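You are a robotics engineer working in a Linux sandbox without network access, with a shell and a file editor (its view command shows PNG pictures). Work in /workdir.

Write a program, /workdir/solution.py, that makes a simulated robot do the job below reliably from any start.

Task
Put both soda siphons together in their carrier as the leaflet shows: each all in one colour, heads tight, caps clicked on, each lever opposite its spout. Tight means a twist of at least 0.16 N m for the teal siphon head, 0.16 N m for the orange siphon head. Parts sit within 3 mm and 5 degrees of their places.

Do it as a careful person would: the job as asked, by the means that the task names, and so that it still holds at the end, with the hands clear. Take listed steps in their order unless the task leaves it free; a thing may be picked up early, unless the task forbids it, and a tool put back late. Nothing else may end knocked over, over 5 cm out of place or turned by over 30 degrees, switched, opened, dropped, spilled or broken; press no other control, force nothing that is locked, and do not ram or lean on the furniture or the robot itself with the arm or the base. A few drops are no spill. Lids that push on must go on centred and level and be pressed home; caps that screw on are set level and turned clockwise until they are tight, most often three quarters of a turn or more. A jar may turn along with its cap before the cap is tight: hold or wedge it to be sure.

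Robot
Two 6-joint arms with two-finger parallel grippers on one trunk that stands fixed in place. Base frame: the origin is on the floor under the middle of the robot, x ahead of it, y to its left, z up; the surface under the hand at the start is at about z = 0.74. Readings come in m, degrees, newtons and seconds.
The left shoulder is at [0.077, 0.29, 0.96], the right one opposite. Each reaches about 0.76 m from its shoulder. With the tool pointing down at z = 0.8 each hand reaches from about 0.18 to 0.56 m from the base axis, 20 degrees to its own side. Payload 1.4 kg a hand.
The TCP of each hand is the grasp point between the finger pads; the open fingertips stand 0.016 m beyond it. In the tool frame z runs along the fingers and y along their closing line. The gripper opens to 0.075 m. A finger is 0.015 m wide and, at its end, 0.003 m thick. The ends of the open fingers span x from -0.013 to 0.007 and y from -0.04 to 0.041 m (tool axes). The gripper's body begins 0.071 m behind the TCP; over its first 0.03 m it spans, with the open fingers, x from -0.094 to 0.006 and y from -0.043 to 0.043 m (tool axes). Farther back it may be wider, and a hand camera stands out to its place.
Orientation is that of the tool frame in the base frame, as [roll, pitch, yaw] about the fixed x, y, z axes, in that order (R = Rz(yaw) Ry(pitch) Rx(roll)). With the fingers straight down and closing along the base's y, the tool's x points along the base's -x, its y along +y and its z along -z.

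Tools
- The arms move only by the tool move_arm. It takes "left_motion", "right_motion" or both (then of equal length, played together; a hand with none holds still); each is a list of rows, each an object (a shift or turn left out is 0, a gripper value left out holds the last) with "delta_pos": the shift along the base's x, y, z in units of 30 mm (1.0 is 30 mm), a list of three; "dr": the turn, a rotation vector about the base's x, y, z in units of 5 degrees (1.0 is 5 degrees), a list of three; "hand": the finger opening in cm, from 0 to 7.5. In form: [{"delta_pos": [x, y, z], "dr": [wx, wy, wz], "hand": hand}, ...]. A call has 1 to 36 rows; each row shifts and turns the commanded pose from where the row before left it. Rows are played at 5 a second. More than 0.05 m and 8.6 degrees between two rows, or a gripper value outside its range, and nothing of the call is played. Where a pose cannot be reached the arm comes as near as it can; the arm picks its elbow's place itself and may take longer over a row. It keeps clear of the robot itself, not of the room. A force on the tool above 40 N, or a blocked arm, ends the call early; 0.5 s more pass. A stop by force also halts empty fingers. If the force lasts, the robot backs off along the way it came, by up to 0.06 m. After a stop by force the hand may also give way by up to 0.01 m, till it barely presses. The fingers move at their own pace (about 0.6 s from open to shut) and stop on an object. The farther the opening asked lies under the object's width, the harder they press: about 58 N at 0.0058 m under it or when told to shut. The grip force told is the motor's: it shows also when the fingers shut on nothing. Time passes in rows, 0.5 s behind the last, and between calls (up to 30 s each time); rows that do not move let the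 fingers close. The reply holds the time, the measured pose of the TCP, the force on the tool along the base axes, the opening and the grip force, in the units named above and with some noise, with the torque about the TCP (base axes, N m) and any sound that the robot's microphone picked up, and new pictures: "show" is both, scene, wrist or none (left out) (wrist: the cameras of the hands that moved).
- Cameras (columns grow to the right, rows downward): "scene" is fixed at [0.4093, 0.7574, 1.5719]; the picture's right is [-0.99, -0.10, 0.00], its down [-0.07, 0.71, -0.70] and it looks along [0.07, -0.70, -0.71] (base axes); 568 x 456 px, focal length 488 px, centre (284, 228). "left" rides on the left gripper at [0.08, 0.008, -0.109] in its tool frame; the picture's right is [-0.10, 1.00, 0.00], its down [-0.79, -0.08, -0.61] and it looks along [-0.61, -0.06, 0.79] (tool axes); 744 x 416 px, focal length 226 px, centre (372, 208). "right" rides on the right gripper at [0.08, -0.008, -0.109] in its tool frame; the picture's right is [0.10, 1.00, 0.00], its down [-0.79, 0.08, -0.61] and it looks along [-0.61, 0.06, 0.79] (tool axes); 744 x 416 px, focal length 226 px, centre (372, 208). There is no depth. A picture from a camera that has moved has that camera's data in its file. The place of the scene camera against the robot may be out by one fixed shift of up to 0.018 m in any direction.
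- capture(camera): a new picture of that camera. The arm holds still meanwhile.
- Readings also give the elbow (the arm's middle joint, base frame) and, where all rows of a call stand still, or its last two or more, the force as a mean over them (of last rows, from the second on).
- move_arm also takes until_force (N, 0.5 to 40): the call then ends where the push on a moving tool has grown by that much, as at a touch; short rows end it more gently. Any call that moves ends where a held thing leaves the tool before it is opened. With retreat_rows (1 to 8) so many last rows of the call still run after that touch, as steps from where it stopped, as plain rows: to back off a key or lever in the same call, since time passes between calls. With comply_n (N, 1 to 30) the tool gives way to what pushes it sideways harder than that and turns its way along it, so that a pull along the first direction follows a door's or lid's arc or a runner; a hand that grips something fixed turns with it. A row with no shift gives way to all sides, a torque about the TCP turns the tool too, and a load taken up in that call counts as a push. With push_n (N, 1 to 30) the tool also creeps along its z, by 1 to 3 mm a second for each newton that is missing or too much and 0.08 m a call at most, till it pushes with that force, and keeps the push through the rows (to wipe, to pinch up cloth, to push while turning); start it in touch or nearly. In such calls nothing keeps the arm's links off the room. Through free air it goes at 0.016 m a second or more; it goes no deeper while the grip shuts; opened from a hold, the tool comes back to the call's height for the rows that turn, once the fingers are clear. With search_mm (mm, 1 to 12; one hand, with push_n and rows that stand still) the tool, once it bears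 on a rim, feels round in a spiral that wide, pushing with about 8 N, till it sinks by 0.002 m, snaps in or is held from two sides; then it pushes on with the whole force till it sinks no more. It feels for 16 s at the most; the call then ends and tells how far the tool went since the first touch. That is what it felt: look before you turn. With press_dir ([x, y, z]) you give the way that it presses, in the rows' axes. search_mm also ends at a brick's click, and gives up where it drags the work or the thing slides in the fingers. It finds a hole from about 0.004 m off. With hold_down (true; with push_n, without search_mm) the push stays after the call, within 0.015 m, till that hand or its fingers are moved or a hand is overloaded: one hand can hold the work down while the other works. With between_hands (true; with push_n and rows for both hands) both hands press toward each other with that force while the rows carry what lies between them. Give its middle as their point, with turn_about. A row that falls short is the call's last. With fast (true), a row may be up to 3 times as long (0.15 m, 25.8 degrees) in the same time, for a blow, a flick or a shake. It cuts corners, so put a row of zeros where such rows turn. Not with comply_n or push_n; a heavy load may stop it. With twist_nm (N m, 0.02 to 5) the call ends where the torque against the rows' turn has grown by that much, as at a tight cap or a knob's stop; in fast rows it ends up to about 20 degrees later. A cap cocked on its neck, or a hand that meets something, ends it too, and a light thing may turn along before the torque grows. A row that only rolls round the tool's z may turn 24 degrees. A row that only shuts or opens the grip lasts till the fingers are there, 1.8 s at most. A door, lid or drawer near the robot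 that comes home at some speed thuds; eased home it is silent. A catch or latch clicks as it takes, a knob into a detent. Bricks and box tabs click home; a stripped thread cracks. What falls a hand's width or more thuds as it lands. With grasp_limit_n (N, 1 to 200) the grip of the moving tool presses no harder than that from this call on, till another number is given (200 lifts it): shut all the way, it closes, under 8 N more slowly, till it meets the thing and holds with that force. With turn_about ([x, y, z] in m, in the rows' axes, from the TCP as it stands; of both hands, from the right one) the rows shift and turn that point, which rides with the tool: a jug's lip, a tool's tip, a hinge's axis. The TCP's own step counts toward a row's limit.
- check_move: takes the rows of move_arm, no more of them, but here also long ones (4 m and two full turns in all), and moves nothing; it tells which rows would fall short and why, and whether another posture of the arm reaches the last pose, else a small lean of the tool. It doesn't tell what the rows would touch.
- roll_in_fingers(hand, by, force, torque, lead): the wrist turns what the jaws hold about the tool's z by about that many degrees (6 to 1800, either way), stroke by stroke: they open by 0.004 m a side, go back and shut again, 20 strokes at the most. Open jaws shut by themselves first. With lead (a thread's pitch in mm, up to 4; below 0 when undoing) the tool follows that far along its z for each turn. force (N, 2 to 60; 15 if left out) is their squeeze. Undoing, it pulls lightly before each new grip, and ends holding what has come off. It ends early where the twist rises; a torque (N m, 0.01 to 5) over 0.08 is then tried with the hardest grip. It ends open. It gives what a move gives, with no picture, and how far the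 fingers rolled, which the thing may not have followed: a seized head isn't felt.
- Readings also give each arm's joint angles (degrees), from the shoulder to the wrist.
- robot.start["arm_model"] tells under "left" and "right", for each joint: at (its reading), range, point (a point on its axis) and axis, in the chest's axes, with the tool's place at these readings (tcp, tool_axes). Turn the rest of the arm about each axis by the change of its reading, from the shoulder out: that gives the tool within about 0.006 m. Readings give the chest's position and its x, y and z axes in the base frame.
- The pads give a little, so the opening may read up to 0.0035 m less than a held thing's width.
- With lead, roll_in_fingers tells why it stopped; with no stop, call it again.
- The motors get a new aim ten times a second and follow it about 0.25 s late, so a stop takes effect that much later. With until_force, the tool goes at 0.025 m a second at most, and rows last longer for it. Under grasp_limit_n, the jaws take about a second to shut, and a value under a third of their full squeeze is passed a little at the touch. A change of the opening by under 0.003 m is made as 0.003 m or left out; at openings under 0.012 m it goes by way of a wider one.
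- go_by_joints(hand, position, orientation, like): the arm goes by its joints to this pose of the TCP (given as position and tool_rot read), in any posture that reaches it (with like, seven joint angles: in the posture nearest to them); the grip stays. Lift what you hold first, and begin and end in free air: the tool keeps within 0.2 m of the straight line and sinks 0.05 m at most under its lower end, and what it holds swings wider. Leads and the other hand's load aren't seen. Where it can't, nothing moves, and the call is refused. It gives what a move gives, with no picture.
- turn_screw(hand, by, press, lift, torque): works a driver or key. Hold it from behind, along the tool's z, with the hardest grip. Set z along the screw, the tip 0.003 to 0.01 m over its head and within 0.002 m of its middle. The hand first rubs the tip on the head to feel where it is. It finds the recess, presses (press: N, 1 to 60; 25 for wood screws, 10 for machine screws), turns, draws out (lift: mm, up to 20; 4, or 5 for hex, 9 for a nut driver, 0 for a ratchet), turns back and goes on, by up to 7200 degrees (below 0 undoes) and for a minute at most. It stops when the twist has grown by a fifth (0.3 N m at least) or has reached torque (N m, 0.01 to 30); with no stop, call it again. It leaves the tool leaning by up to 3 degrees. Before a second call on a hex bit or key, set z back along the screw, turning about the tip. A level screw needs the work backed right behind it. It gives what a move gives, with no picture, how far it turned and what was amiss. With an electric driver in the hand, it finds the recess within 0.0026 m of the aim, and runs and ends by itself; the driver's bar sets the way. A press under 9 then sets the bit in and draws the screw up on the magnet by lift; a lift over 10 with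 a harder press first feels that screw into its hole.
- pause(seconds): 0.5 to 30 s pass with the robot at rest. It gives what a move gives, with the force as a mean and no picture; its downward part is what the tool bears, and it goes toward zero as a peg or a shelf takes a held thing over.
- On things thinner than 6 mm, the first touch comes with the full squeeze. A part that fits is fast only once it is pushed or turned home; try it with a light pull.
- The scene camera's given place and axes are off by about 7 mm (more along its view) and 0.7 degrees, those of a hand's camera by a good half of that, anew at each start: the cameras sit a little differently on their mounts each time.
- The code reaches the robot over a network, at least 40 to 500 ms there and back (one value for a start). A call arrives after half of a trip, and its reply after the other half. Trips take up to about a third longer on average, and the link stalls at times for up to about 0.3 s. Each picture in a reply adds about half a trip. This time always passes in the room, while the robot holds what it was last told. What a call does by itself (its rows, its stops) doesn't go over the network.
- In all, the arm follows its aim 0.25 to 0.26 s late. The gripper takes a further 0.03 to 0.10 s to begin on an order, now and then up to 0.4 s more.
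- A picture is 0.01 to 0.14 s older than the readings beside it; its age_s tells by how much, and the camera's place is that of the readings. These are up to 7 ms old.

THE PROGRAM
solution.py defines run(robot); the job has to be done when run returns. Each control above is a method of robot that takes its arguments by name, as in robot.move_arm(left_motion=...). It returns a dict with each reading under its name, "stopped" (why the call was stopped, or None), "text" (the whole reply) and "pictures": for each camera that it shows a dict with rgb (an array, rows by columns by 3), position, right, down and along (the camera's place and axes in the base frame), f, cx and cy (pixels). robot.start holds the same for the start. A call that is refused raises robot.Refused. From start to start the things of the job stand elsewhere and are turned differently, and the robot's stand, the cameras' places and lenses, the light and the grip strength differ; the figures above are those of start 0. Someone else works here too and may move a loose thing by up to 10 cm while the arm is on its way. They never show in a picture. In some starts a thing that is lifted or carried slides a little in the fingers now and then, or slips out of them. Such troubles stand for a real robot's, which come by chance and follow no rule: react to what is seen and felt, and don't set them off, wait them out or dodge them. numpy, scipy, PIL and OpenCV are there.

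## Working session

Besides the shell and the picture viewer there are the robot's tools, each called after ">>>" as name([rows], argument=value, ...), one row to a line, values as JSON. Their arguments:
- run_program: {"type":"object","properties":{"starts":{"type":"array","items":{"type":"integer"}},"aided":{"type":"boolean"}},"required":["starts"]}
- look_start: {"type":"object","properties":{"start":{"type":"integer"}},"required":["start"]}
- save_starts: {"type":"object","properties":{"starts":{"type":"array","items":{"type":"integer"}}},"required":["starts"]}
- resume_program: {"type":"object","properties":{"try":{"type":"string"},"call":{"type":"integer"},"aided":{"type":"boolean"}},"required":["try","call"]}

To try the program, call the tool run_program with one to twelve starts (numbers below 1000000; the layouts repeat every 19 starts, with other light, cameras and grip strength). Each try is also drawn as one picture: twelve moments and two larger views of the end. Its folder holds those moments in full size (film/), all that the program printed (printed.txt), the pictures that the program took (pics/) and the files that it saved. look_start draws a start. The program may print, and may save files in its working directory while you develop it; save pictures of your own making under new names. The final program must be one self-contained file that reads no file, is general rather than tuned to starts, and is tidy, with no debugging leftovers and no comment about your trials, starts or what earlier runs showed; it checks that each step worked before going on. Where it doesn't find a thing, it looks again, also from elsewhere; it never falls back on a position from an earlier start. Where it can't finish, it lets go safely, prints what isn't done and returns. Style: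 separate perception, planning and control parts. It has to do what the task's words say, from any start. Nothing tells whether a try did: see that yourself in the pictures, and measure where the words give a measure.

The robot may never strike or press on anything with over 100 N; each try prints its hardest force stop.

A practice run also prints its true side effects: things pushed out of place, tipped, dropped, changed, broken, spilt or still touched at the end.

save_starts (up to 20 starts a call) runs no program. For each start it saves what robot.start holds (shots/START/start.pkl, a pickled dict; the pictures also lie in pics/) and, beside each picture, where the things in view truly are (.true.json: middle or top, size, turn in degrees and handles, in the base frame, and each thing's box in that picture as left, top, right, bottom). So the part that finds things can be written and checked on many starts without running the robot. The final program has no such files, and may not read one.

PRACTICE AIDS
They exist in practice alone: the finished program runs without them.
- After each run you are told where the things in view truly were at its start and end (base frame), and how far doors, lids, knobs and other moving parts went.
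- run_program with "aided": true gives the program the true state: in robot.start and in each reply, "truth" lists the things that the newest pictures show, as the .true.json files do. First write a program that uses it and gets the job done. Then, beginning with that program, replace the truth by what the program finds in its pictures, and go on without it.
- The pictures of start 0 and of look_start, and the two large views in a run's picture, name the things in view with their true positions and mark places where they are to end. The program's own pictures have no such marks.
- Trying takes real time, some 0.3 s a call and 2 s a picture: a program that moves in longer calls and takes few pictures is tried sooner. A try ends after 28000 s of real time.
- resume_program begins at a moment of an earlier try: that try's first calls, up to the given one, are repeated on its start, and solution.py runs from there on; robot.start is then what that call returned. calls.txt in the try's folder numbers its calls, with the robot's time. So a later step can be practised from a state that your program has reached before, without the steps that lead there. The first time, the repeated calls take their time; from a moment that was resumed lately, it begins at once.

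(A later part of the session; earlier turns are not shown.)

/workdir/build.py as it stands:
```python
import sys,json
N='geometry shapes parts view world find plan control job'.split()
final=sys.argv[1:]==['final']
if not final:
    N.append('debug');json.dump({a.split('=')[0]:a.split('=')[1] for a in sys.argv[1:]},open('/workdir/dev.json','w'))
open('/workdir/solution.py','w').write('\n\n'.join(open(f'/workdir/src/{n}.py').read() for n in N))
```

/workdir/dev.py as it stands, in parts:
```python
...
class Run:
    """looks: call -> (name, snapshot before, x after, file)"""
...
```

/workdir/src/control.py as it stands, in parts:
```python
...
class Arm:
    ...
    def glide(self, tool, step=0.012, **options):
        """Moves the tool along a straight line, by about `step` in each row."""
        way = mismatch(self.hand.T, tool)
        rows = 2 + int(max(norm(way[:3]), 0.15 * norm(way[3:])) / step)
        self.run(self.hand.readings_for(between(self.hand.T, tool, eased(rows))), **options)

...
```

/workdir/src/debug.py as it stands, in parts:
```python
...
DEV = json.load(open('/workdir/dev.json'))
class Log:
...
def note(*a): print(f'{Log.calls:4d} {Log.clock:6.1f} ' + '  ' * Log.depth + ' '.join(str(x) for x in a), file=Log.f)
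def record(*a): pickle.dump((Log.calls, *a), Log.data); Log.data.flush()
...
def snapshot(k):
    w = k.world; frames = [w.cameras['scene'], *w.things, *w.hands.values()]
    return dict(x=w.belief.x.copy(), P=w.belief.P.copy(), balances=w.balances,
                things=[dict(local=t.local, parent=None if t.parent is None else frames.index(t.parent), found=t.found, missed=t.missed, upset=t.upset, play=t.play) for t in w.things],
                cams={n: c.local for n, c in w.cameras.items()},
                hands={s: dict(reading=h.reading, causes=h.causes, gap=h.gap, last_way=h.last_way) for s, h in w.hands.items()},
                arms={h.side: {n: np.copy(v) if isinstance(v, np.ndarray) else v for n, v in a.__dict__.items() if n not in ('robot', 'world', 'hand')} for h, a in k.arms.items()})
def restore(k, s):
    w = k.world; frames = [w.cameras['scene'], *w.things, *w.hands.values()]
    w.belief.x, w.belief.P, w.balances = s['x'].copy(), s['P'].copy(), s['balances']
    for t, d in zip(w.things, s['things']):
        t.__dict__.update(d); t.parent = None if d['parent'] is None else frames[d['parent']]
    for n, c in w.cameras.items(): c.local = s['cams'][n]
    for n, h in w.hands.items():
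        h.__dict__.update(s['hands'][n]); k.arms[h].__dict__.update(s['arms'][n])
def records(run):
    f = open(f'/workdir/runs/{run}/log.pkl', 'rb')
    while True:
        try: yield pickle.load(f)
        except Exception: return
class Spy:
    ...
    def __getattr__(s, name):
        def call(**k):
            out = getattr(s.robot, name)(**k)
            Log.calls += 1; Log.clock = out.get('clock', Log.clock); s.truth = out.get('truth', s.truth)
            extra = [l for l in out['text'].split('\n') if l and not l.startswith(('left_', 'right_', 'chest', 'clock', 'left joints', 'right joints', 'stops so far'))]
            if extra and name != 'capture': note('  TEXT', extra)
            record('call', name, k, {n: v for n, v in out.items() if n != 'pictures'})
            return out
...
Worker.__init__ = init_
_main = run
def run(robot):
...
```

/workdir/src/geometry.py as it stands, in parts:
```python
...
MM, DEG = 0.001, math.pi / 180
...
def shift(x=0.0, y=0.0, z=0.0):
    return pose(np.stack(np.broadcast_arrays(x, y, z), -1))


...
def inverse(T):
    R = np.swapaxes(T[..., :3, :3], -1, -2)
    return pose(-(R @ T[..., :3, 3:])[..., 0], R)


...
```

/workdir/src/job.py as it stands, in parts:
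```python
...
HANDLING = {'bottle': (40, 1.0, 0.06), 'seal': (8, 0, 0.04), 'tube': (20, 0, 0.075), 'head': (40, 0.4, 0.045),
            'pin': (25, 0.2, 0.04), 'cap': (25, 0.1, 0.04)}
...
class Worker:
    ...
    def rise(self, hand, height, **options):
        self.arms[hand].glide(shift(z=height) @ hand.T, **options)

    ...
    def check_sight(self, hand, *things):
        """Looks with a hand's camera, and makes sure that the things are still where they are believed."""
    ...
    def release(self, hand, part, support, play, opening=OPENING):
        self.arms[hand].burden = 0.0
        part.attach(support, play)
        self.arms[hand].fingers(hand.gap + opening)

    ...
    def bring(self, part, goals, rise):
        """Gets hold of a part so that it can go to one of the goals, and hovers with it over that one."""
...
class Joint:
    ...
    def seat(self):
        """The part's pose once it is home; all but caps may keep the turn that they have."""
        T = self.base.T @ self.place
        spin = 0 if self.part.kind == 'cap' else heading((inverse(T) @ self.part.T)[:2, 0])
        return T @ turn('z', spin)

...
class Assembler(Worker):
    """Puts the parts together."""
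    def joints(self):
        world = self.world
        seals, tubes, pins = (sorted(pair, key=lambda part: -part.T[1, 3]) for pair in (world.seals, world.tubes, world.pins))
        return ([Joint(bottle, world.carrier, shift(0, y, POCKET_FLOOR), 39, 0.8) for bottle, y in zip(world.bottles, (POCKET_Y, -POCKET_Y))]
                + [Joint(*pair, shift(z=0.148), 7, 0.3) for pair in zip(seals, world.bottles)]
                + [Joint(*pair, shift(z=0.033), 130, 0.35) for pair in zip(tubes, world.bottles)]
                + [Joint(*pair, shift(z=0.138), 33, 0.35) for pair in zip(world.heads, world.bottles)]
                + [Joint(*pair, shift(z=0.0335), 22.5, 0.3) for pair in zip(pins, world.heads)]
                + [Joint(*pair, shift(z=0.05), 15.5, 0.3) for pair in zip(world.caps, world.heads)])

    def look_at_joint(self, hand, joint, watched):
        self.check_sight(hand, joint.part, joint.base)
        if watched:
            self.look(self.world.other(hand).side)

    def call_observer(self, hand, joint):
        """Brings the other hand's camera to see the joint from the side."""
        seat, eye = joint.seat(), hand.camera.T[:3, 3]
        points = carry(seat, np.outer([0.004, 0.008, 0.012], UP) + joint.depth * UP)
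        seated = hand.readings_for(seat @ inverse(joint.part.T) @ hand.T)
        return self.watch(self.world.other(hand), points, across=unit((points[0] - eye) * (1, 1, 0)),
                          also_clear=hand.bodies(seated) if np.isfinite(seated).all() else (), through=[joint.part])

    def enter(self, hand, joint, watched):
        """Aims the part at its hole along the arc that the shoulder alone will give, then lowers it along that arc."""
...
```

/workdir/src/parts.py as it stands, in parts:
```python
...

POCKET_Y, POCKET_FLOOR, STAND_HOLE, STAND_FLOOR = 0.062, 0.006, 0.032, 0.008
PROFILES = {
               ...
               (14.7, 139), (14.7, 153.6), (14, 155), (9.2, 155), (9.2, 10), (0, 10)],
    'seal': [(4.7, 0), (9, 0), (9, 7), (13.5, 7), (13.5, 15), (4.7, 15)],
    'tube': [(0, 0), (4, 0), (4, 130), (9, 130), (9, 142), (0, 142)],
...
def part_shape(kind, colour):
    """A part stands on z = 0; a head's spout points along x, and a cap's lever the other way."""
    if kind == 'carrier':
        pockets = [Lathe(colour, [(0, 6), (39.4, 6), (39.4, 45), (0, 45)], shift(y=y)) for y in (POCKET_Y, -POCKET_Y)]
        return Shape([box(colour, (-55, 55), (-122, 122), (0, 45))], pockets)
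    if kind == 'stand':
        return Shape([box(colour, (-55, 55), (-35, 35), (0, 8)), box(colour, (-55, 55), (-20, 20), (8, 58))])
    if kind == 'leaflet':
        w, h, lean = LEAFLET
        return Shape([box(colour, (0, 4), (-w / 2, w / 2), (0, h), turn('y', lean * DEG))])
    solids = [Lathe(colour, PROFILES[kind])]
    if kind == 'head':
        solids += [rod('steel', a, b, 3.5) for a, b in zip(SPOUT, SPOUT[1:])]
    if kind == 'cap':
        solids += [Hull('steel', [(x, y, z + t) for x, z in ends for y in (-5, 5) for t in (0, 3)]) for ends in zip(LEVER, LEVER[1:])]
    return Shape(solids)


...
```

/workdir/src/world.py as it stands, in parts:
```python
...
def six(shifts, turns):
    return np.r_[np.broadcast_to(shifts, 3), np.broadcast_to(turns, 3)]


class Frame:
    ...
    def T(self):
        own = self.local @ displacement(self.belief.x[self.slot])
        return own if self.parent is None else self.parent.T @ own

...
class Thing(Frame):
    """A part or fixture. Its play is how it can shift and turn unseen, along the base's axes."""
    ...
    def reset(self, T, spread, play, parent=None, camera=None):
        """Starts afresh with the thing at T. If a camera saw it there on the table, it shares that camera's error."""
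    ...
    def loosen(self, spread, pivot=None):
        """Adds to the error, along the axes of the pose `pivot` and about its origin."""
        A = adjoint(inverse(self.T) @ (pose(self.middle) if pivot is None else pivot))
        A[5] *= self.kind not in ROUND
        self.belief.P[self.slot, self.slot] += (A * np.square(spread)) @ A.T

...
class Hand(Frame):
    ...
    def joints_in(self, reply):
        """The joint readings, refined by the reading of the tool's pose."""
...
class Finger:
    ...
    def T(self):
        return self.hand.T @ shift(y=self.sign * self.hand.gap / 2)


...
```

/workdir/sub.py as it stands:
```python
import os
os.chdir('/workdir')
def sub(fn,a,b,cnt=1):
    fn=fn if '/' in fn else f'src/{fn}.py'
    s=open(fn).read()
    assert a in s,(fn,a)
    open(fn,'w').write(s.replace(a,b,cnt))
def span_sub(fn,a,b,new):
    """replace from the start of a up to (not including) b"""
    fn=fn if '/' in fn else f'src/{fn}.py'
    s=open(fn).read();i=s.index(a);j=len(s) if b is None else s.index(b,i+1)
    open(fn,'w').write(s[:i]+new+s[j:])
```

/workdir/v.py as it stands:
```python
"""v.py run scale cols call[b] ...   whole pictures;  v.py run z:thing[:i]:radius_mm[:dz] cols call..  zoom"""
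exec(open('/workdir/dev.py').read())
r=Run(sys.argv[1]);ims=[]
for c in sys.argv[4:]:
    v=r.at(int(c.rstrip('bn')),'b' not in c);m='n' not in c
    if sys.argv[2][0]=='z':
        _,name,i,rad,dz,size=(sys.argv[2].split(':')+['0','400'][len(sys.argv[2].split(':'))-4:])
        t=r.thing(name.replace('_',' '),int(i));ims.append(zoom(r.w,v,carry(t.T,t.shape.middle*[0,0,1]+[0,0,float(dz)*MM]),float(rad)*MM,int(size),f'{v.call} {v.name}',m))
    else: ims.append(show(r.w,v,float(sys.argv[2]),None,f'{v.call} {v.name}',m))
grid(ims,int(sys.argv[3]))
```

View /workdir/v/a.png

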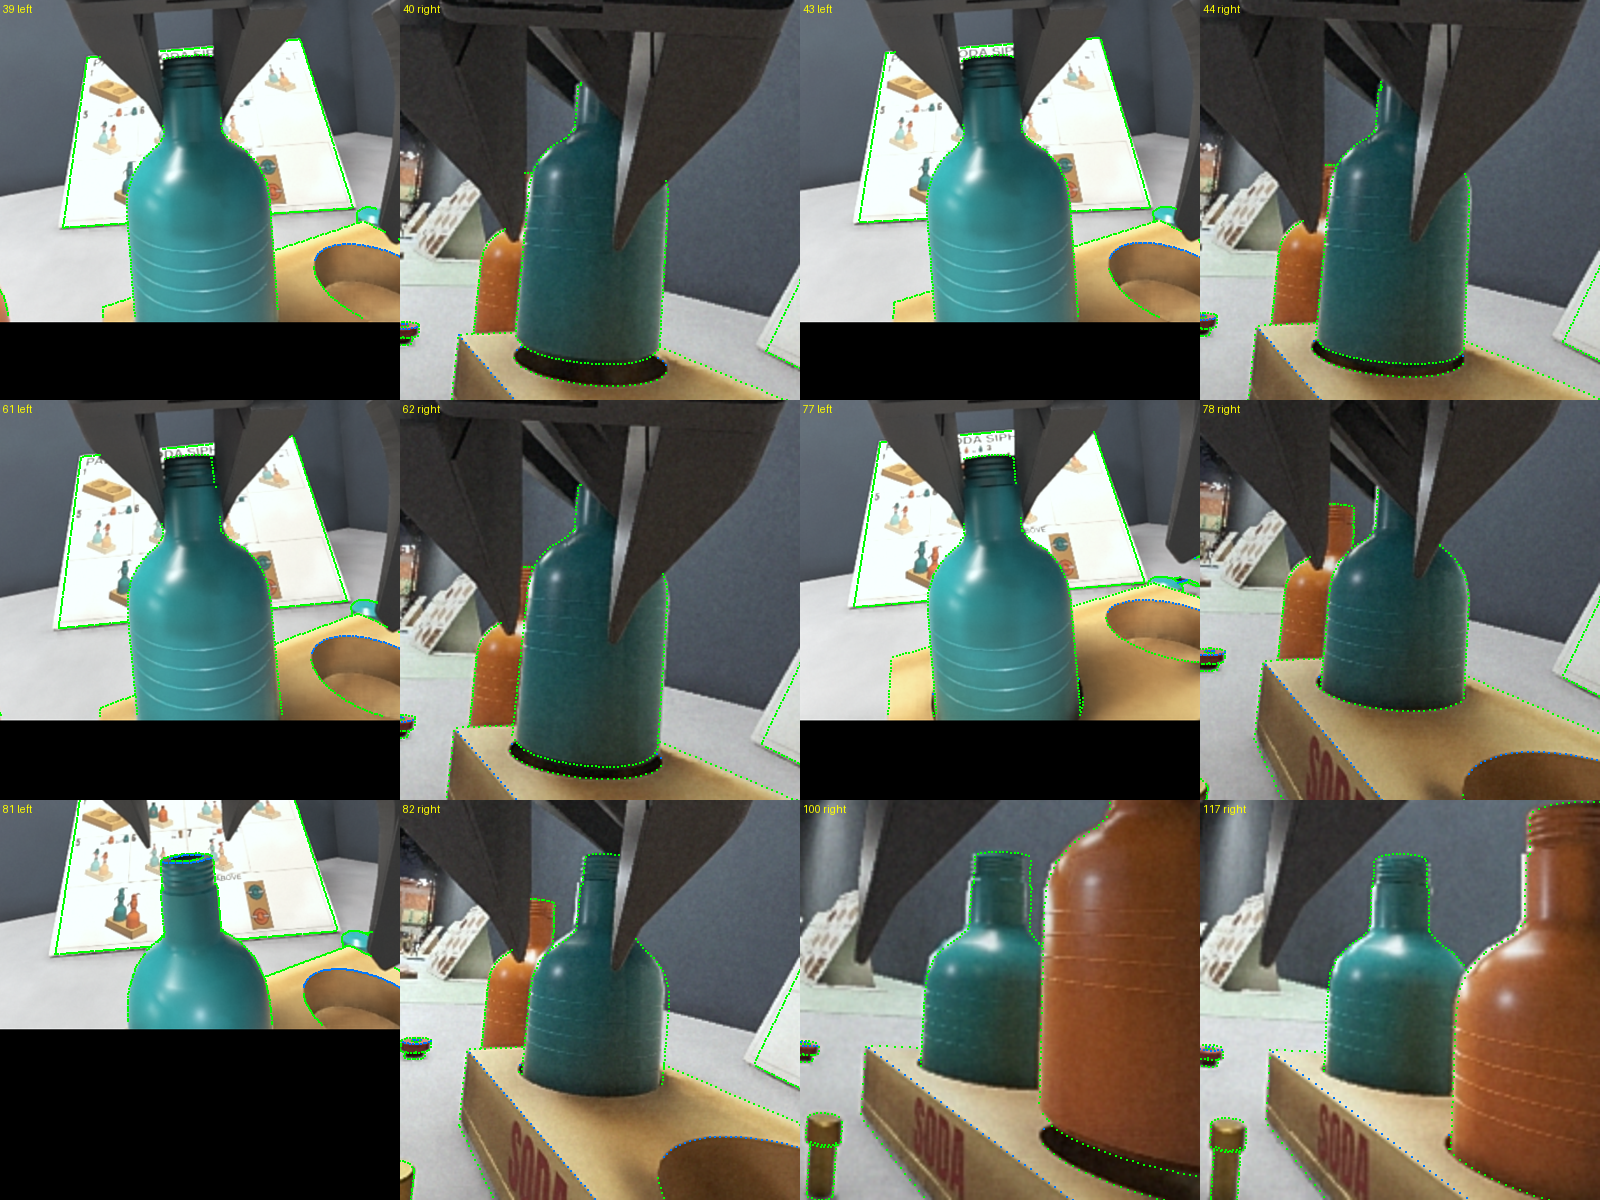

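```bash
cd /workdir && python3 v.py 009_start6 1.0 2 17 21 34 35 45 51 53 54 && head -30 runs/009_start6/log.txt | cut -c1-220
```

```text
   0    0.0 survey 
   0    0.0   look scene cam 0.0mm 0.00deg 
   0    0.0   find wood carrier 0.25 [ 0.46 -0.18  0.74]
   0    0.0   find teal bottle 0.30 [0.52 0.15 0.74]
   0    0.0   find orange bottle 0.19 [0.3  0.19 0.74]
   0    0.0   find brown stand 0.25 [ 0.41 -0.32  0.74]
   0    0.0   look left cam 9.3mm 5.19deg tbottle:78/1.0^69.7 bstand:233/1.0^75.1 MISSED:wood carrier MISSED:white tube MISSED:white tube
   0    0.0   look right cam 9.0mm 2.15deg tbottle:231/0.9^12.7 bstand:199/1.0^14.0 wtube:102/0.6^11.9 wtube:58/0.8^13.6 MISSED:wood carrier
   0    0.0   find orange bottle 0.37 [0.28 0.18 0.74]
   1    6.1   run left 10 rows miss [ 0.   0.2  0.6 -0.5 -0.1  0.2] [-0.3 -0.2 -3.7  0.0  0.3  0.1]
   2    6.1   look left cam 4.2mm 0.54deg tbottle:149/0.9^3.6 bstand:152/0.9^2.4 wtube:156/0.9^1.8 wtube:159/0.8^2.2 MISSED:wood carrier MISSED:orange bottle
   3    9.3   run left 7 rows miss [ 0.1 -0.1 -0.   0.   0.   0.2] [ 0.1  0.5  0.9 -0.2 -0.1  0.3]
   4    9.3   look left cam 1.9mm 0.29deg tbottle:257/0.9^2.4 MISSED:wood carrier MISSED:orange bottle
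   5   14.6   run left 19 rows miss [-0.1  0.   0.5  0.6  0.1  0.1] [-3.6 -2.0 -3.9 -0.3  1.1 -0.0]
   6   14.6   look left cam 2.3mm 0.48deg tbottle:200/0.9^4.6 MISSED:wood carrier MISSED:orange bottle
   7   17.5   run left 8 rows miss [-0.1 -0.8  1.  -0.1 -0.   0.1] [-3.6 -2.3 -0.4 -0.1  0.1 -0.0]
   8   17.5   look left cam 0.8mm 0.27deg tbottle:231/1.0^1.6 MISSED:wood carrier MISSED:orange bottle
   8   17.5   park left
   9   21.8     run left 14 rows miss [ 0.1 -0.6 -0.1 -0.1  0.2 -0.3] [-1.4  0.8  3.6  0.6 -0.5  0.0]
  10   25.6   run right 13 rows miss [ 0.   0.2  0.1 -0.4 -0.3 -0.1] [ 1.0 -1.3 -1.1 -0.4 -0.0 -0.1]
  11   25.6   look right cam 1.5mm 0.67deg tbottle:140/0.8^3.3 bstand:281/0.8^4.1 wtube:140/0.7^3.4 wtube:123/0.8^3.7 MISSED:wood carrier MISSED:orange bottle
  12   28.9   run right 8 rows miss [ 0.   0.1 -0.1  0.1 -0.1 -0.1] [ 0.1 -0.0 -0.1  0.0  0.1 -0.1]
  13   28.9   look right cam 1.2mm 0.13deg wcarrier:183/0.8^2.3 MISSED:orange bottle
  14   33.8   run right 18 rows miss [ 0.   0.3 -0.5  0.3 -0.2  0. ] [ 0.8 -0.1  0.0 -0.2  0.1 -0.1]
  15   33.8   look right cam 3.5mm 0.28deg wcarrier:223/0.6^3.5 tbottle:361/0.7^5.2 MISSED:orange bottle
  16   36.6   run right 7 rows miss [-0.  -0.3  1.1 -0.2  0.1  0.2] [-3.2 -1.7 -3.4 -0.2  0.6  0.1]
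  17   36.6   look right cam 0.5mm 0.19deg tbottle:218/0.8 obottle:432/0.5^23.4 bstand:222/0.9 wtube:224/0.8 wtube:132/0.8 MISSED:wood carrier
  17   36.6   park right
  18   43.5     run right 26 rows miss [ 0.4 -0.6  0.  -0.  -0.2 -0.2] [-0.5  2.0  2.7 -0.3 -0.5  0.1]
  19   43.5   look scene cam 3.0mm 0.15deg tbottle:111/0.9 obottle:123/0.6^1.0 MISSED:wood carrier
```

View /workdir/v/a.png

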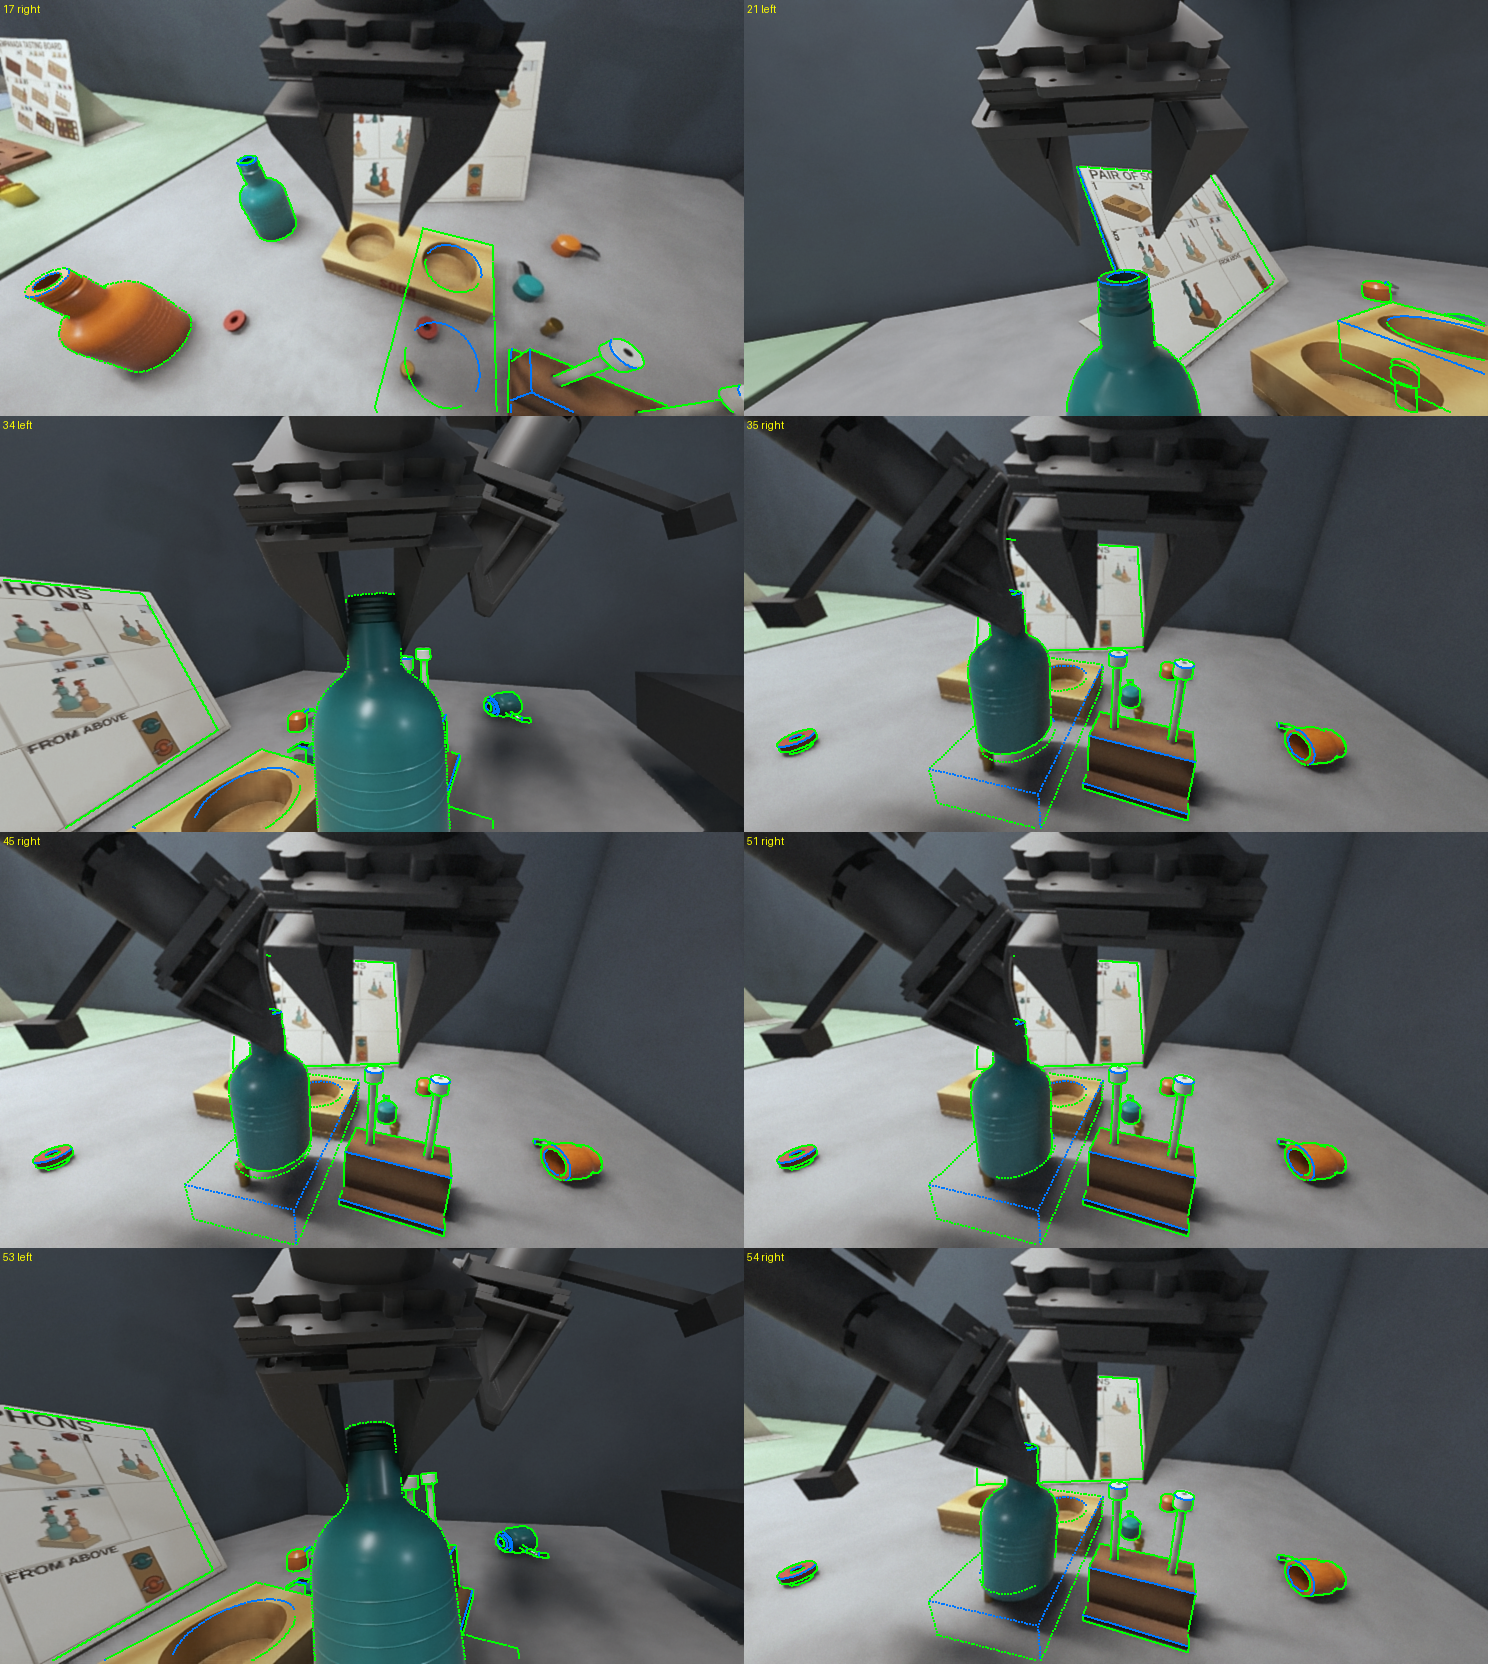

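```bash
cd /workdir && python3 v.py 009_start0 z:seal:0:35:0:500 3 119 119n 121 121n 62 62n && python3 - <<'E'
exec(open('/workdir/dev.py').read())
r=Run('009_start0')
for c in (27,79,90,123,124):
    x=r.calls.get(c)
    if x: print(c,x[2],x[3],x[4]['text'][:900]); print({k:v for k,v in x[4].items() if k not in('text','truth')}.keys())
print(r.calls[121][4].get('truth'))
E
```

```text
27 move_arm {'left_motion': [{'delta_pos': [0.25258704482665023, -0.036806710301437916, 0.6782298783327553], 'dr': [0.07204277408472035, -0.7536646533495105, -0.18855128690405787]}, {'delta_pos': [-0.24077291243021864, 0.04235569955513829, -0.6824751097108783], 'dr': [-0.07999208871498159, 0.7391261570573008, 0.1815668775453191]}]} clock: 58.2
left_position: [0.4612, 0.4062, 0.8821]
left_tool_rot: [-175.6, 54.0, -161.3]
left_wrist_force: [-0.3, 0.4, 0.4]
left_wrist_torque: [-0.01, 0.03, 0.04]
left_finger_gap: 0.0472
left_finger_force: 0.0
left_joint angles: [-15.8, 7.4, 0.0, 136.7, -18.2, 87.9, 1.7]
left_elbow: [0.1119, 0.3149, 1.2221]
right_position: [0.3203, -0.4214, 1.078]
right_tool_rot: [-179.7, 40.2, 155.0]
right_wrist_force: [-0.2, 0.3, 0.5]
right_wrist_torque: [0.03, 0.05, 0.01]
right_finger_gap: 0.0304
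right_finger_force: 0.0
right_joint angles: [-24.8, -20.5, 0.0, 105.1, 55.2, 90.4, 0.2]
right_elbow: [-0.0058, -0.27, 1.2069]
left joints allow a turn about the tool's z of: [120.0, -120.0]
chest position: [-0.0001, -0.0, 0.9602]
chest axes: [[1.0, 0.0, 0.0], [0.0, 1.0, 0.0], [0.0, 0.0, 1.0]]
dict_keys(['stopped', 'clock', 'left_position', 'left_tool_rot', 'left_wrist_force', 'left_wrist_torque', 'left_finger_gap', 'left_finger_force', 'left_joint angles', 'left_elbow', 'right_position', 'right_tool_rot', 'right_wrist_force', 'right_wrist_torque', 'right_finger_gap', 'right_finger_force', 'right_joint angles', 'right_elbow', "left joints allow a turn about the tool's z of", 'chest position', 'chest axes'])
79 move_arm {'left_motion': [{'hand': 4.5200000000000005}]} clock: 123.3
left_position: [0.5496, 0.0764, 0.8956]
left_tool_rot: [-173.7, 55.9, 169.4]
left_wrist_force: [-1.2, 1.2, 0.8]
left_mean force: [-1.44, 0.5, 0.52]
left_wrist_torque: [0.03, 0.07, 0.02]
left_finger_gap: 0.0452
left_finger_force: 0.1
left_joint angles: [25.8, 28.3, 0.0, 105.5, -9.7, 96.3, 8.5]
left_elbow: [0.1909, 0.237, 1.1921]
right_position: [0.4924, -0.0063, 0.853]
right_tool_rot: [173.8, 58.2, -125.9]
right_wrist_force: [-1.2, -0.2, -0.5]
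right_mean force: [-0.98, -0.35, 0.1]
right_wrist_torque: [0.0, 0.02, -0.01]
right_finger_gap: 0.0304
right_finger_force: 0.0
right_joint angles: [26.4, 33.7, 0.0, 108.9, -15.7, 60.8, -16.2]
right_elbow: [0.2088, -0.226, 1.1799]
left joints allow a turn about the tool's z of: [130.0, -110.0]
chest position: [-0.0001, -0.0, 0.9602]
chest axes: [[1.0, 0.0, 0.0], [0.0, 1.0, 0.0], [0.0, 0.0, 1.0]]
dict_keys(['stopped', 'clock', 'left_position', 'left_tool_rot', 'left_wrist_force', 'left_mean force', 'left_wrist_torque', 'left_finger_gap', 'left_finger_force', 'left_joint angles', 'left_elbow', 'right_position', 'right_tool_rot', 'right_wrist_force', 'right_mean force', 'right_wrist_torque', 'right_finger_gap', 'right_finger_force', 'right_joint angles', 'right_elbow', "left joints allow a turn about the tool's z of", 'chest position', 'chest axes'])
90 move_arm {'left_motion': [{'hand': 0.0}], 'grasp_limit_n': 40} clock: 138.8
left_position: [0.5625, 0.22, 0.8807]
left_tool_rot: [-173.7, 54.0, -174.7]
left_wrist_force: [-2.2, 0.4, 0.2]
left_mean force: [-1.77, 0.02, 0.09]
left_wrist_torque: [-0.01, -0.04, 0.01]
left_finger_gap: 0.0296
left_finger_force: 38.8
left_joint angles: [10.3, 25.1, 0.0, 113.1, -12.2, 96.4, 9.2]
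left_elbow: [0.19, 0.276, 1.1991]
right_position: [0.4925, -0.0062, 0.853]
right_tool_rot: [173.8, 58.2, -125.9]
right_wrist_force: [0.0, 0.7, 0.2]
right_mean force: [-0.48, -0.4, 0.02]
right_wrist_torque: [-0.03, -0.01, -0.03]
right_finger_gap: 0.0304
right_finger_force: 0.1
right_joint angles: [26.4, 33.7, 0.0, 108.9, -15.7, 60.8, -16.3]
right_elbow: [0.2088, -0.226, 1.1799]
left joints allow a turn about the tool's z of: [130.0, -110.0]
chest position: [-0.0001, -0.0, 0.9602]
chest axes: [[1.0, 0.0, 0.0], [0.0, 1.0, 0.0], [0.0, 0.0, 1.0]]
dict_keys(['stopped', 'clock', 'left_position', 'left_tool_rot', 'left_wrist_force', 'left_mean force', 'left_wrist_torque', 'left_finger_gap', 'left_finger_force', 'left_joint angles', 'left_elbow', 'right_position', 'right_tool_rot', 'right_wrist_force', 'right_mean force', 'right_wrist_torque', 'right_finger_gap', 'right_finger_force', 'right_joint angles', 'right_elbow', "left joints allow a turn about the tool's z of", 'chest position', 'chest axes'])
123 move_arm {'left_motion': [{'hand': 0.0}], 'grasp_limit_n': 8} clock: 201.4
left_position: [0.4808, 0.3031, 0.7657]
left_tool_rot: [-177.7, 32.3, -177.6]
left_wrist_force: [1.3, 0.4, -0.1]
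left_mean force: [-0.18, -0.01, -0.66]
left_wrist_torque: [-0.06, 0.01, 0.04]
left_finger_gap: 0.0208
left_finger_force: 6.4
left_joint angles: [-1.2, 32.8, 0.0, 119.6, -4.8, 88.3, 1.0]
left_elbow: [0.223, 0.303, 1.1821]
right_position: [0.413, -0.0883, 0.8556]
right_tool_rot: [172.4, 59.6, -109.5]
right_wrist_force: [-0.6, -0.7, -1.1]
right_mean force: [-0.99, 0.04, -0.31]
right_wrist_torque: [0.01, -0.02, -0.03]
right_finger_gap: 0.0304
right_finger_force: 0.1
right_joint angles: [15.3, 21.1, 0.0, 125.1, -3.3, 39.0, -41.3]
right_elbow: [0.1709, -0.27, 1.2061]
left joints allow a turn about the tool's z of: [120.0, -120.0]
chest position: [-0.0001, -0.0, 0.9602]
chest axes: [[1.0, 0.0, 0.0], [0.0, 1.0, 0.0], [0.0, 0.0, 1.0]]
dict_keys(['stopped', 'clock', 'left_position', 'left_tool_rot', 'left_wrist_force', 'left_mean force', 'left_wrist_torque', 'left_finger_gap', 'left_finger_force', 'left_joint angles', 'left_elbow', 'right_position', 'right_tool_rot', 'right_wrist_force', 'right_mean force', 'right_wrist_torque', 'right_finger_gap', 'right_finger_force', 'right_joint angles', 'right_elbow', "left joints allow a turn about the tool's z of", 'chest position', 'chest axes'])
124 move_arm {'left_motion': [{'hand': 4.3}]} clock: 202.4
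left_position: [0.4808, 0.3031, 0.7658]
left_tool_rot: [-177.7, 32.3, -177.7]
left_wrist_force: [0.6, -0.1, -1.2]
left_mean force: [0.73, -0.08, -1.15]
left_wrist_torque: [0.03, -0.03, 0.0]
left_finger_gap: 0.0428
left_finger_force: 0.0
left_joint angles: [-1.2, 32.8, 0.0, 119.6, -4.8, 88.3, 1.0]
left_elbow: [0.223, 0.303, 1.1821]
right_position: [0.413, -0.0883, 0.8556]
right_tool_rot: [172.4, 59.6, -109.5]
right_wrist_force: [-0.7, 0.2, 0.1]
right_mean force: [-1.0, 0.07, -0.03]
right_wrist_torque: [0.01, -0.03, 0.0]
right_finger_gap: 0.0304
right_finger_force: 0.0
right_joint angles: [15.3, 21.1, 0.0, 125.1, -3.3, 39.0, -41.3]
right_elbow: [0.1709, -0.27, 1.2061]
left joints allow a turn about the tool's z of: [120.0, -120.0]
chest position: [-0.0001, -0.0, 0.9602]
chest axes: [[1.0, 0.0, 0.0], [0.0, 1.0, 0.0], [0.0, 0.0, 1.0]]
dict_keys(['stopped', 'clock', 'left_position', 'left_tool_rot', 'left_wrist_force', 'left_mean force', 'left_wrist_torque', 'left_finger_gap', 'left_finger_force', 'left_joint angles', 'left_elbow', 'right_position', 'right_tool_rot', 'right_wrist_force', 'right_mean force', 'right_wrist_torque', 'right_finger_gap', 'right_finger_force', 'right_joint angles', 'right_elbow', "left joints allow a turn about the tool's z of", 'chest position', 'chest axes'])
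[{'name': 'teal siphon bottle', 'centre': [0.551, 0.082, 0.829], 'size': [0.076, 0.076, 0.155], 'yaw': -91.0, 'tilt': 0, 'foot_top_z': [0.752, 0.907]}, {'name': 'rubber neck seal', 'centre': [0.484, 0.303, 0.747], 'size': [0.027, 0.027, 0.015], 'yaw': 65.0, 'tilt': 0, 'foot_top_z': [0.74, 0.755]}, {'name': 'dip tube', 'centre': [0.479, -0.183, 0.819], 'size': [0.018, 0.018, 0.142], 'yaw': -115.0, 'tilt': 0, 'foot_top_z': [0.748, 0.89]}, {'name': 'brass valve pin', 'centre': [0.449, 0.036, 0.756], 'size': [0.016, 0.016, 0.032], 'yaw': 96.0, 'tilt': 0, 'foot_top_z': [0.74, 0.772]}, {'name': 'orange siphon bottle', 'centre': [0.551, -0.042, 0.829], 'size': [0.076, 0.076, 0.155], 'yaw': 48.0, 'tilt': 0, 'foot_top_z': [0.752, 0.907]}, {'name': 'rubber neck seal', 'centre': [0.41, 0.047, 0.747], 'size': [0.027, 0.027, 0.015], 'yaw': 91.0, 'tilt': 0, 'foot_top_z': [0.74, 0.755]}, {'name': 'dip tube', 'centre': [0.452, -0.241, 0.819], 'size': [0.018, 0.018, 0.142], 'yaw': -115.0, 'tilt': 0, 'foot_top_z': [0.748, 0.89]}, {'name': 'brass valve pin', 'centre': [0.545, -0.345, 0.756], 'size': [0.016, 0.016, 0.032], 'yaw': 4.0, 'tilt': 0, 'foot_top_z': [0.74, 0.772]}, {'name': 'teal siphon head', 'centre': [0.625, -0.257, 0.756], 'size': [0.042, 0.073, 0.056], 'yaw': 91.0, 'tilt': 90, 'foot_top_z': [0.727, 0.786]}, {'name': 'teal lever cap', 'centre': [0.635, -0.171, 0.754], 'size': [0.034, 0.064, 0.028], 'yaw': 176.0, 'tilt': 0, 'foot_top_z': [0.74, 0.767]}, {'name': 'orange siphon head', 'centre': [0.687, -0.354, 0.756], 'size': [0.042, 0.073, 0.056], 'yaw': 22.0, 'tilt': 90, 'foot_top_z': [0.727, 0.786]}, {'name': 'orange lever cap', 'centre': [0.454, -0.34, 0.754], 'size': [0.034, 0.064, 0.028], 'yaw': 94.0, 'tilt': 0, 'foot_top_z': [0.74, 0.767]}, {'name': 'tube stand', 'centre':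 [0.466, -0.212, 0.769], 'size': [0.11, 0.07, 0.058], 'yaw': -115.0, 'tilt': 0, 'foot_top_z': [0.74, 0.798]}, {'name': 'siphon carrier', 'centre': [0.55, 0.02, 0.762], 'size': [0.244, 0.11, 0.045], 'yaw': -90.0, 'tilt': 0, 'foot_top_z': [0.74, 0.785]}, {'name': 'soda siphon leaflet', 'centre': [0.845, -0.022, 0.873], 'size': [0.42, 0.193, 0.265], 'yaw': -110.0, 'tilt': 0, 'foot_top_z': [0.74, 1.005]}]
```

View /workdir/v/a.png

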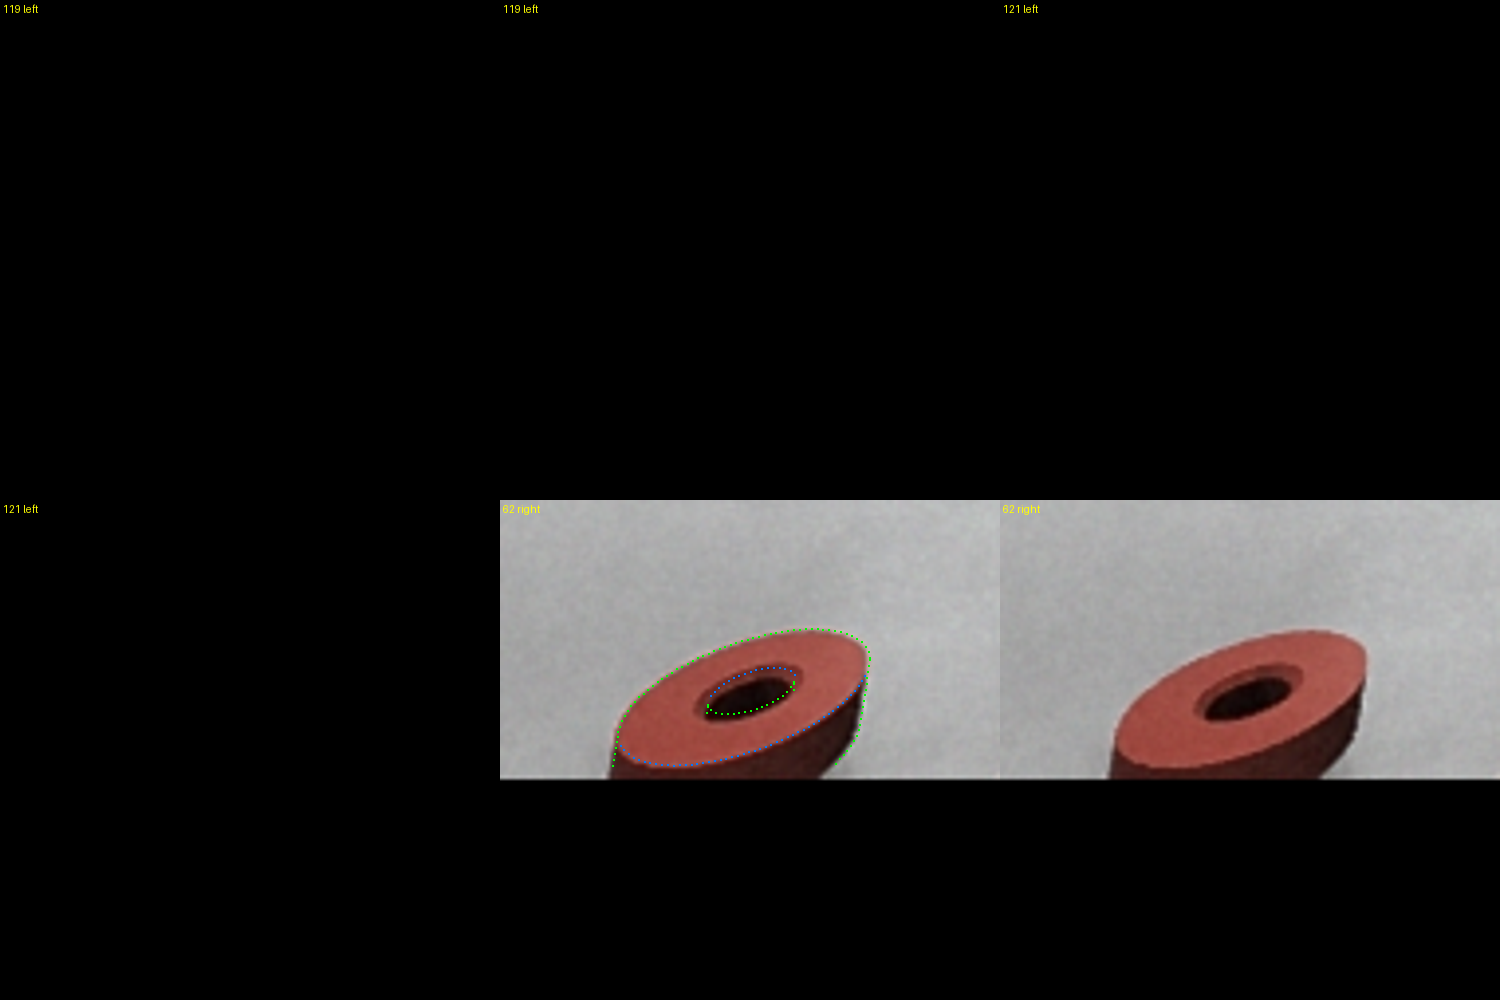

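```bash
cd /workdir && python3 v.py 009_start0 z:seal:1:35:0:500 3 119 119n 121 121n 62 62n; ls runs/009_start0/film runs/009_start0/pics | tail -20
```

```text
125_left.json
125_left.png
126_right.json
126_right.png
132_left.json
132_left.png
133_right.json
133_right.png
135_left.json
135_left.png
136_right.json
136_right.png
140_left.json
140_left.png
141_right.json
141_right.png
143_left.json
143_left.png
146_left.json
146_left.png
```

View /workdir/v/a.png

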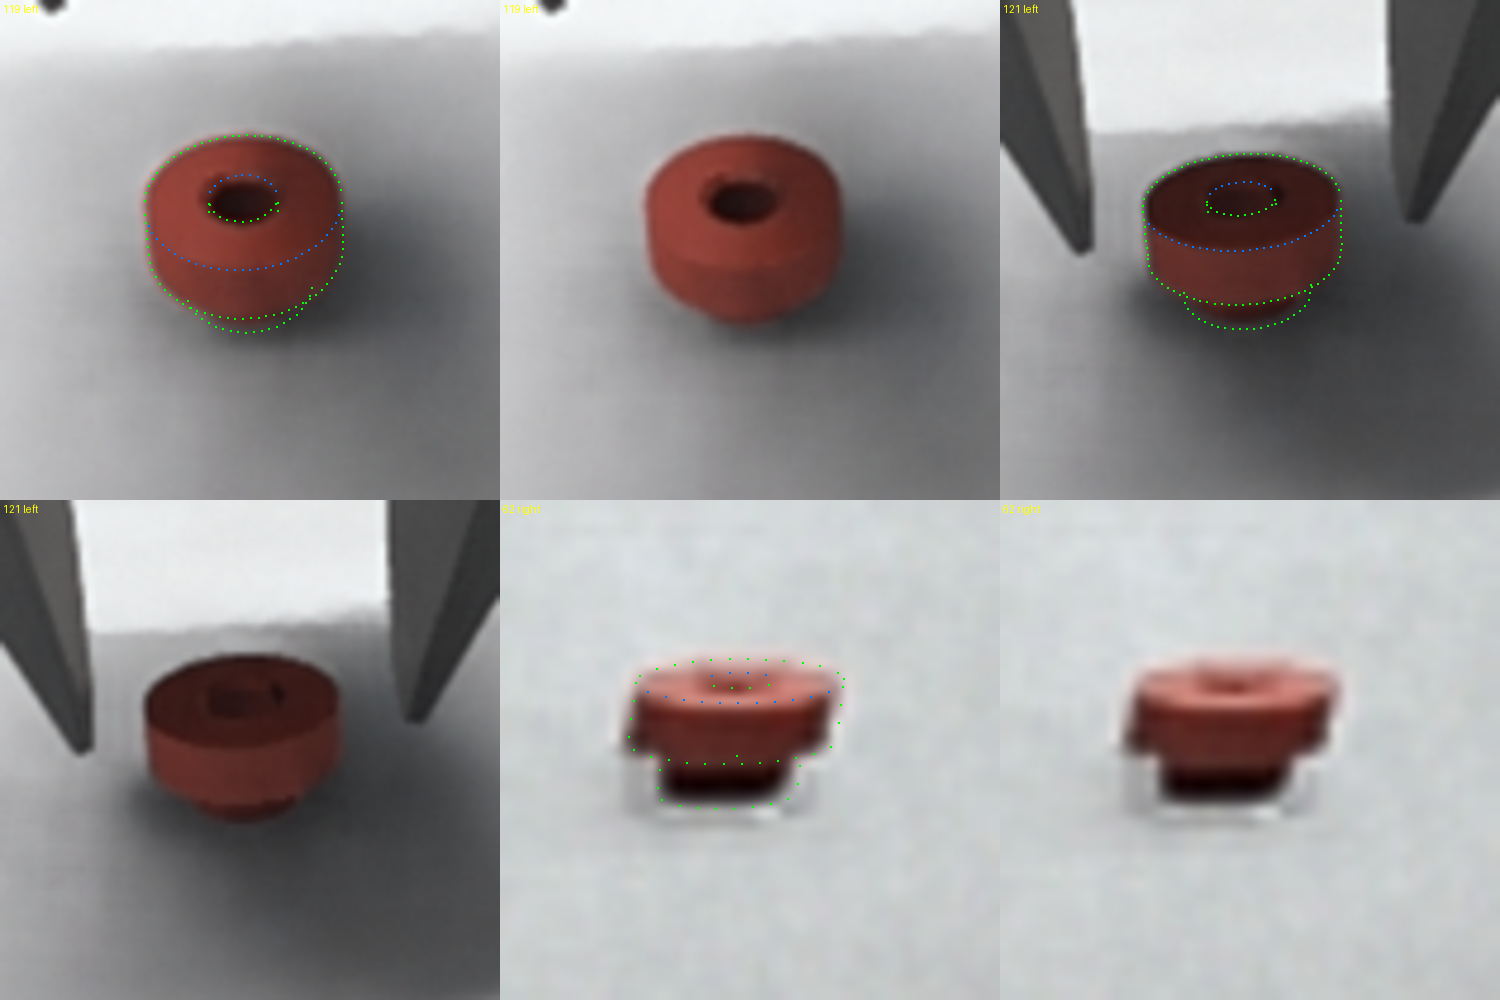

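```bash
cd /workdir && df -h . | tail -1 && python3 - <<'E'
from sub import *
sub('parts',"0.062, 0.006, 0.032","0.062, 0.012, 0.032")
sub('parts',"[(0, 6), (39.4, 6), (39.4, 45), (0, 45)]","[(0, 12), (39.4, 12), (39.4, 45), (0, 45)]")
sub('parts',"[(4.7, 0), (9, 0), (9, 7), (13.5, 7), (13.5, 15), (4.7, 15)]","[(4.5, 0), (7.5, 0), (8.7, 2), (8.7, 7), (13.5, 7), (13.5, 15), (5.8, 15), (4.5, 13.5)]")
sub('job',"POCKET_FLOOR), 39,","POCKET_FLOOR), 33,")
span_sub('debug',"_main = run",None,'''def resumed(robot):
    """The assembler as it was at that call of that run."""
    name, call = DEV['resume'].split(':'); call = int(call); start = snap = None
    for r in records(name):
        if r[1] == 'start': start = r[2]
        if r[0] <= call and r[1] in ('look', 'step', 'mark'): snap = r[3] if r[1] == 'look' else r[-1]; at = r[0]
    now, robot.start = robot.start, start; record('start', start)
    k = Assembler(robot); restore(k, snap); Log.calls, Log.clock = call, now['clock']; robot.truth = now.get('truth')
    note('RESUMED', name, call, 'snapshot of', at, [np.round((h.joints_in(now) - h.reading) / DEG, 1) for h in k.arms])
    return k
def mark(k, label=''): note('MARK', label); record('mark', label, snapshot(k))
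def truth(k, *names):
    for t in k.robot.truth or []:
        if any(n in t['name'] for n in names): note('TRUTH', t['name'], t['centre'], 'yaw', t['yaw'], 'tilt', t['tilt'], t['foot_top_z'], {n: v for n, v in t.items() if n not in ('name', 'centre', 'yaw', 'tilt', 'foot_top_z', 'size')})
_main = run
def run(robot):
    t0 = time.time(); robot = Spy(robot)
    try:
        if DEV.get('resume'): k = resumed(robot)
        else: record('start', robot.start); k = None
        if DEV.get('script'): exec(open('/workdir/' + DEV['script']).read(), globals()); script(k or Assembler(robot))
        else: _main(robot)
    except SystemExit: pass
    except Exception:
        s = traceback.format_exc(); note(s); print(s[-200:])
    print(f'\\n{Log.calls} calls, {Log.clock:.0f} s, real {time.time() - t0:.0f} s, cpu {time.process_time():.0f} s, {__import__("resource").getrusage(0).ru_maxrss // 1024} MB')
''')
sub('debug',"if extra and name != 'capture'","extra = [l for l in extra if not l.startswith('truth')]\n            if extra and name != 'capture'")
E
cat > e1.py <<'E'
def script(k):
    w=k.world
    for b,y in zip(w.bottles,(POCKET_Y,-POCKET_Y)):
        b.reset(w.carrier.T@shift(0,y,POCKET_FLOOR),six((MM,MM,0.1*MM),0.2*DEG),Thing.SLIDES*0.5,w.carrier)
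    HANDLING['seal']=(4,0,0.04)
    joints=k.joints();j=joints[2]
    def grip(hand,part,width,_g=k.grip):
        _g(hand,part,width-0.003 if part.kind=='seal' else width)
    k.grip=grip
    part=j.part
    hand=k.bring(part,j.goals,j.depth+0.025).hand;arm=k.arms[hand]
    k.check_sight(hand,part,j.base)
    watched=k.call_observer(hand,j)
    arm.glide(j.seat()@shift(z=j.depth+0.008)@inverse(part.T)@hand.T)
    k.look_at_joint(hand,j,watched);mark(k,'above')
    k.enter(hand,j,watched)
    k.look_at_joint(hand,j,watched);truth(k,'seal');mark(k,'entered')
    k.release(hand,part,j.base,Thing.LOOSE);part.loosen(Thing.LOOSE)
    k.look_at_joint(hand,j,watched);truth(k,'seal')
    k.rise(hand,0.025)
    k.look_at_joint(hand,j,watched);truth(k,'seal');mark(k,'released')
E
python3 build.py resume=009_start0:117 script=e1.py pulses=1
```

```text
/dev/vda        252G  1.9G   80G   3% /
```

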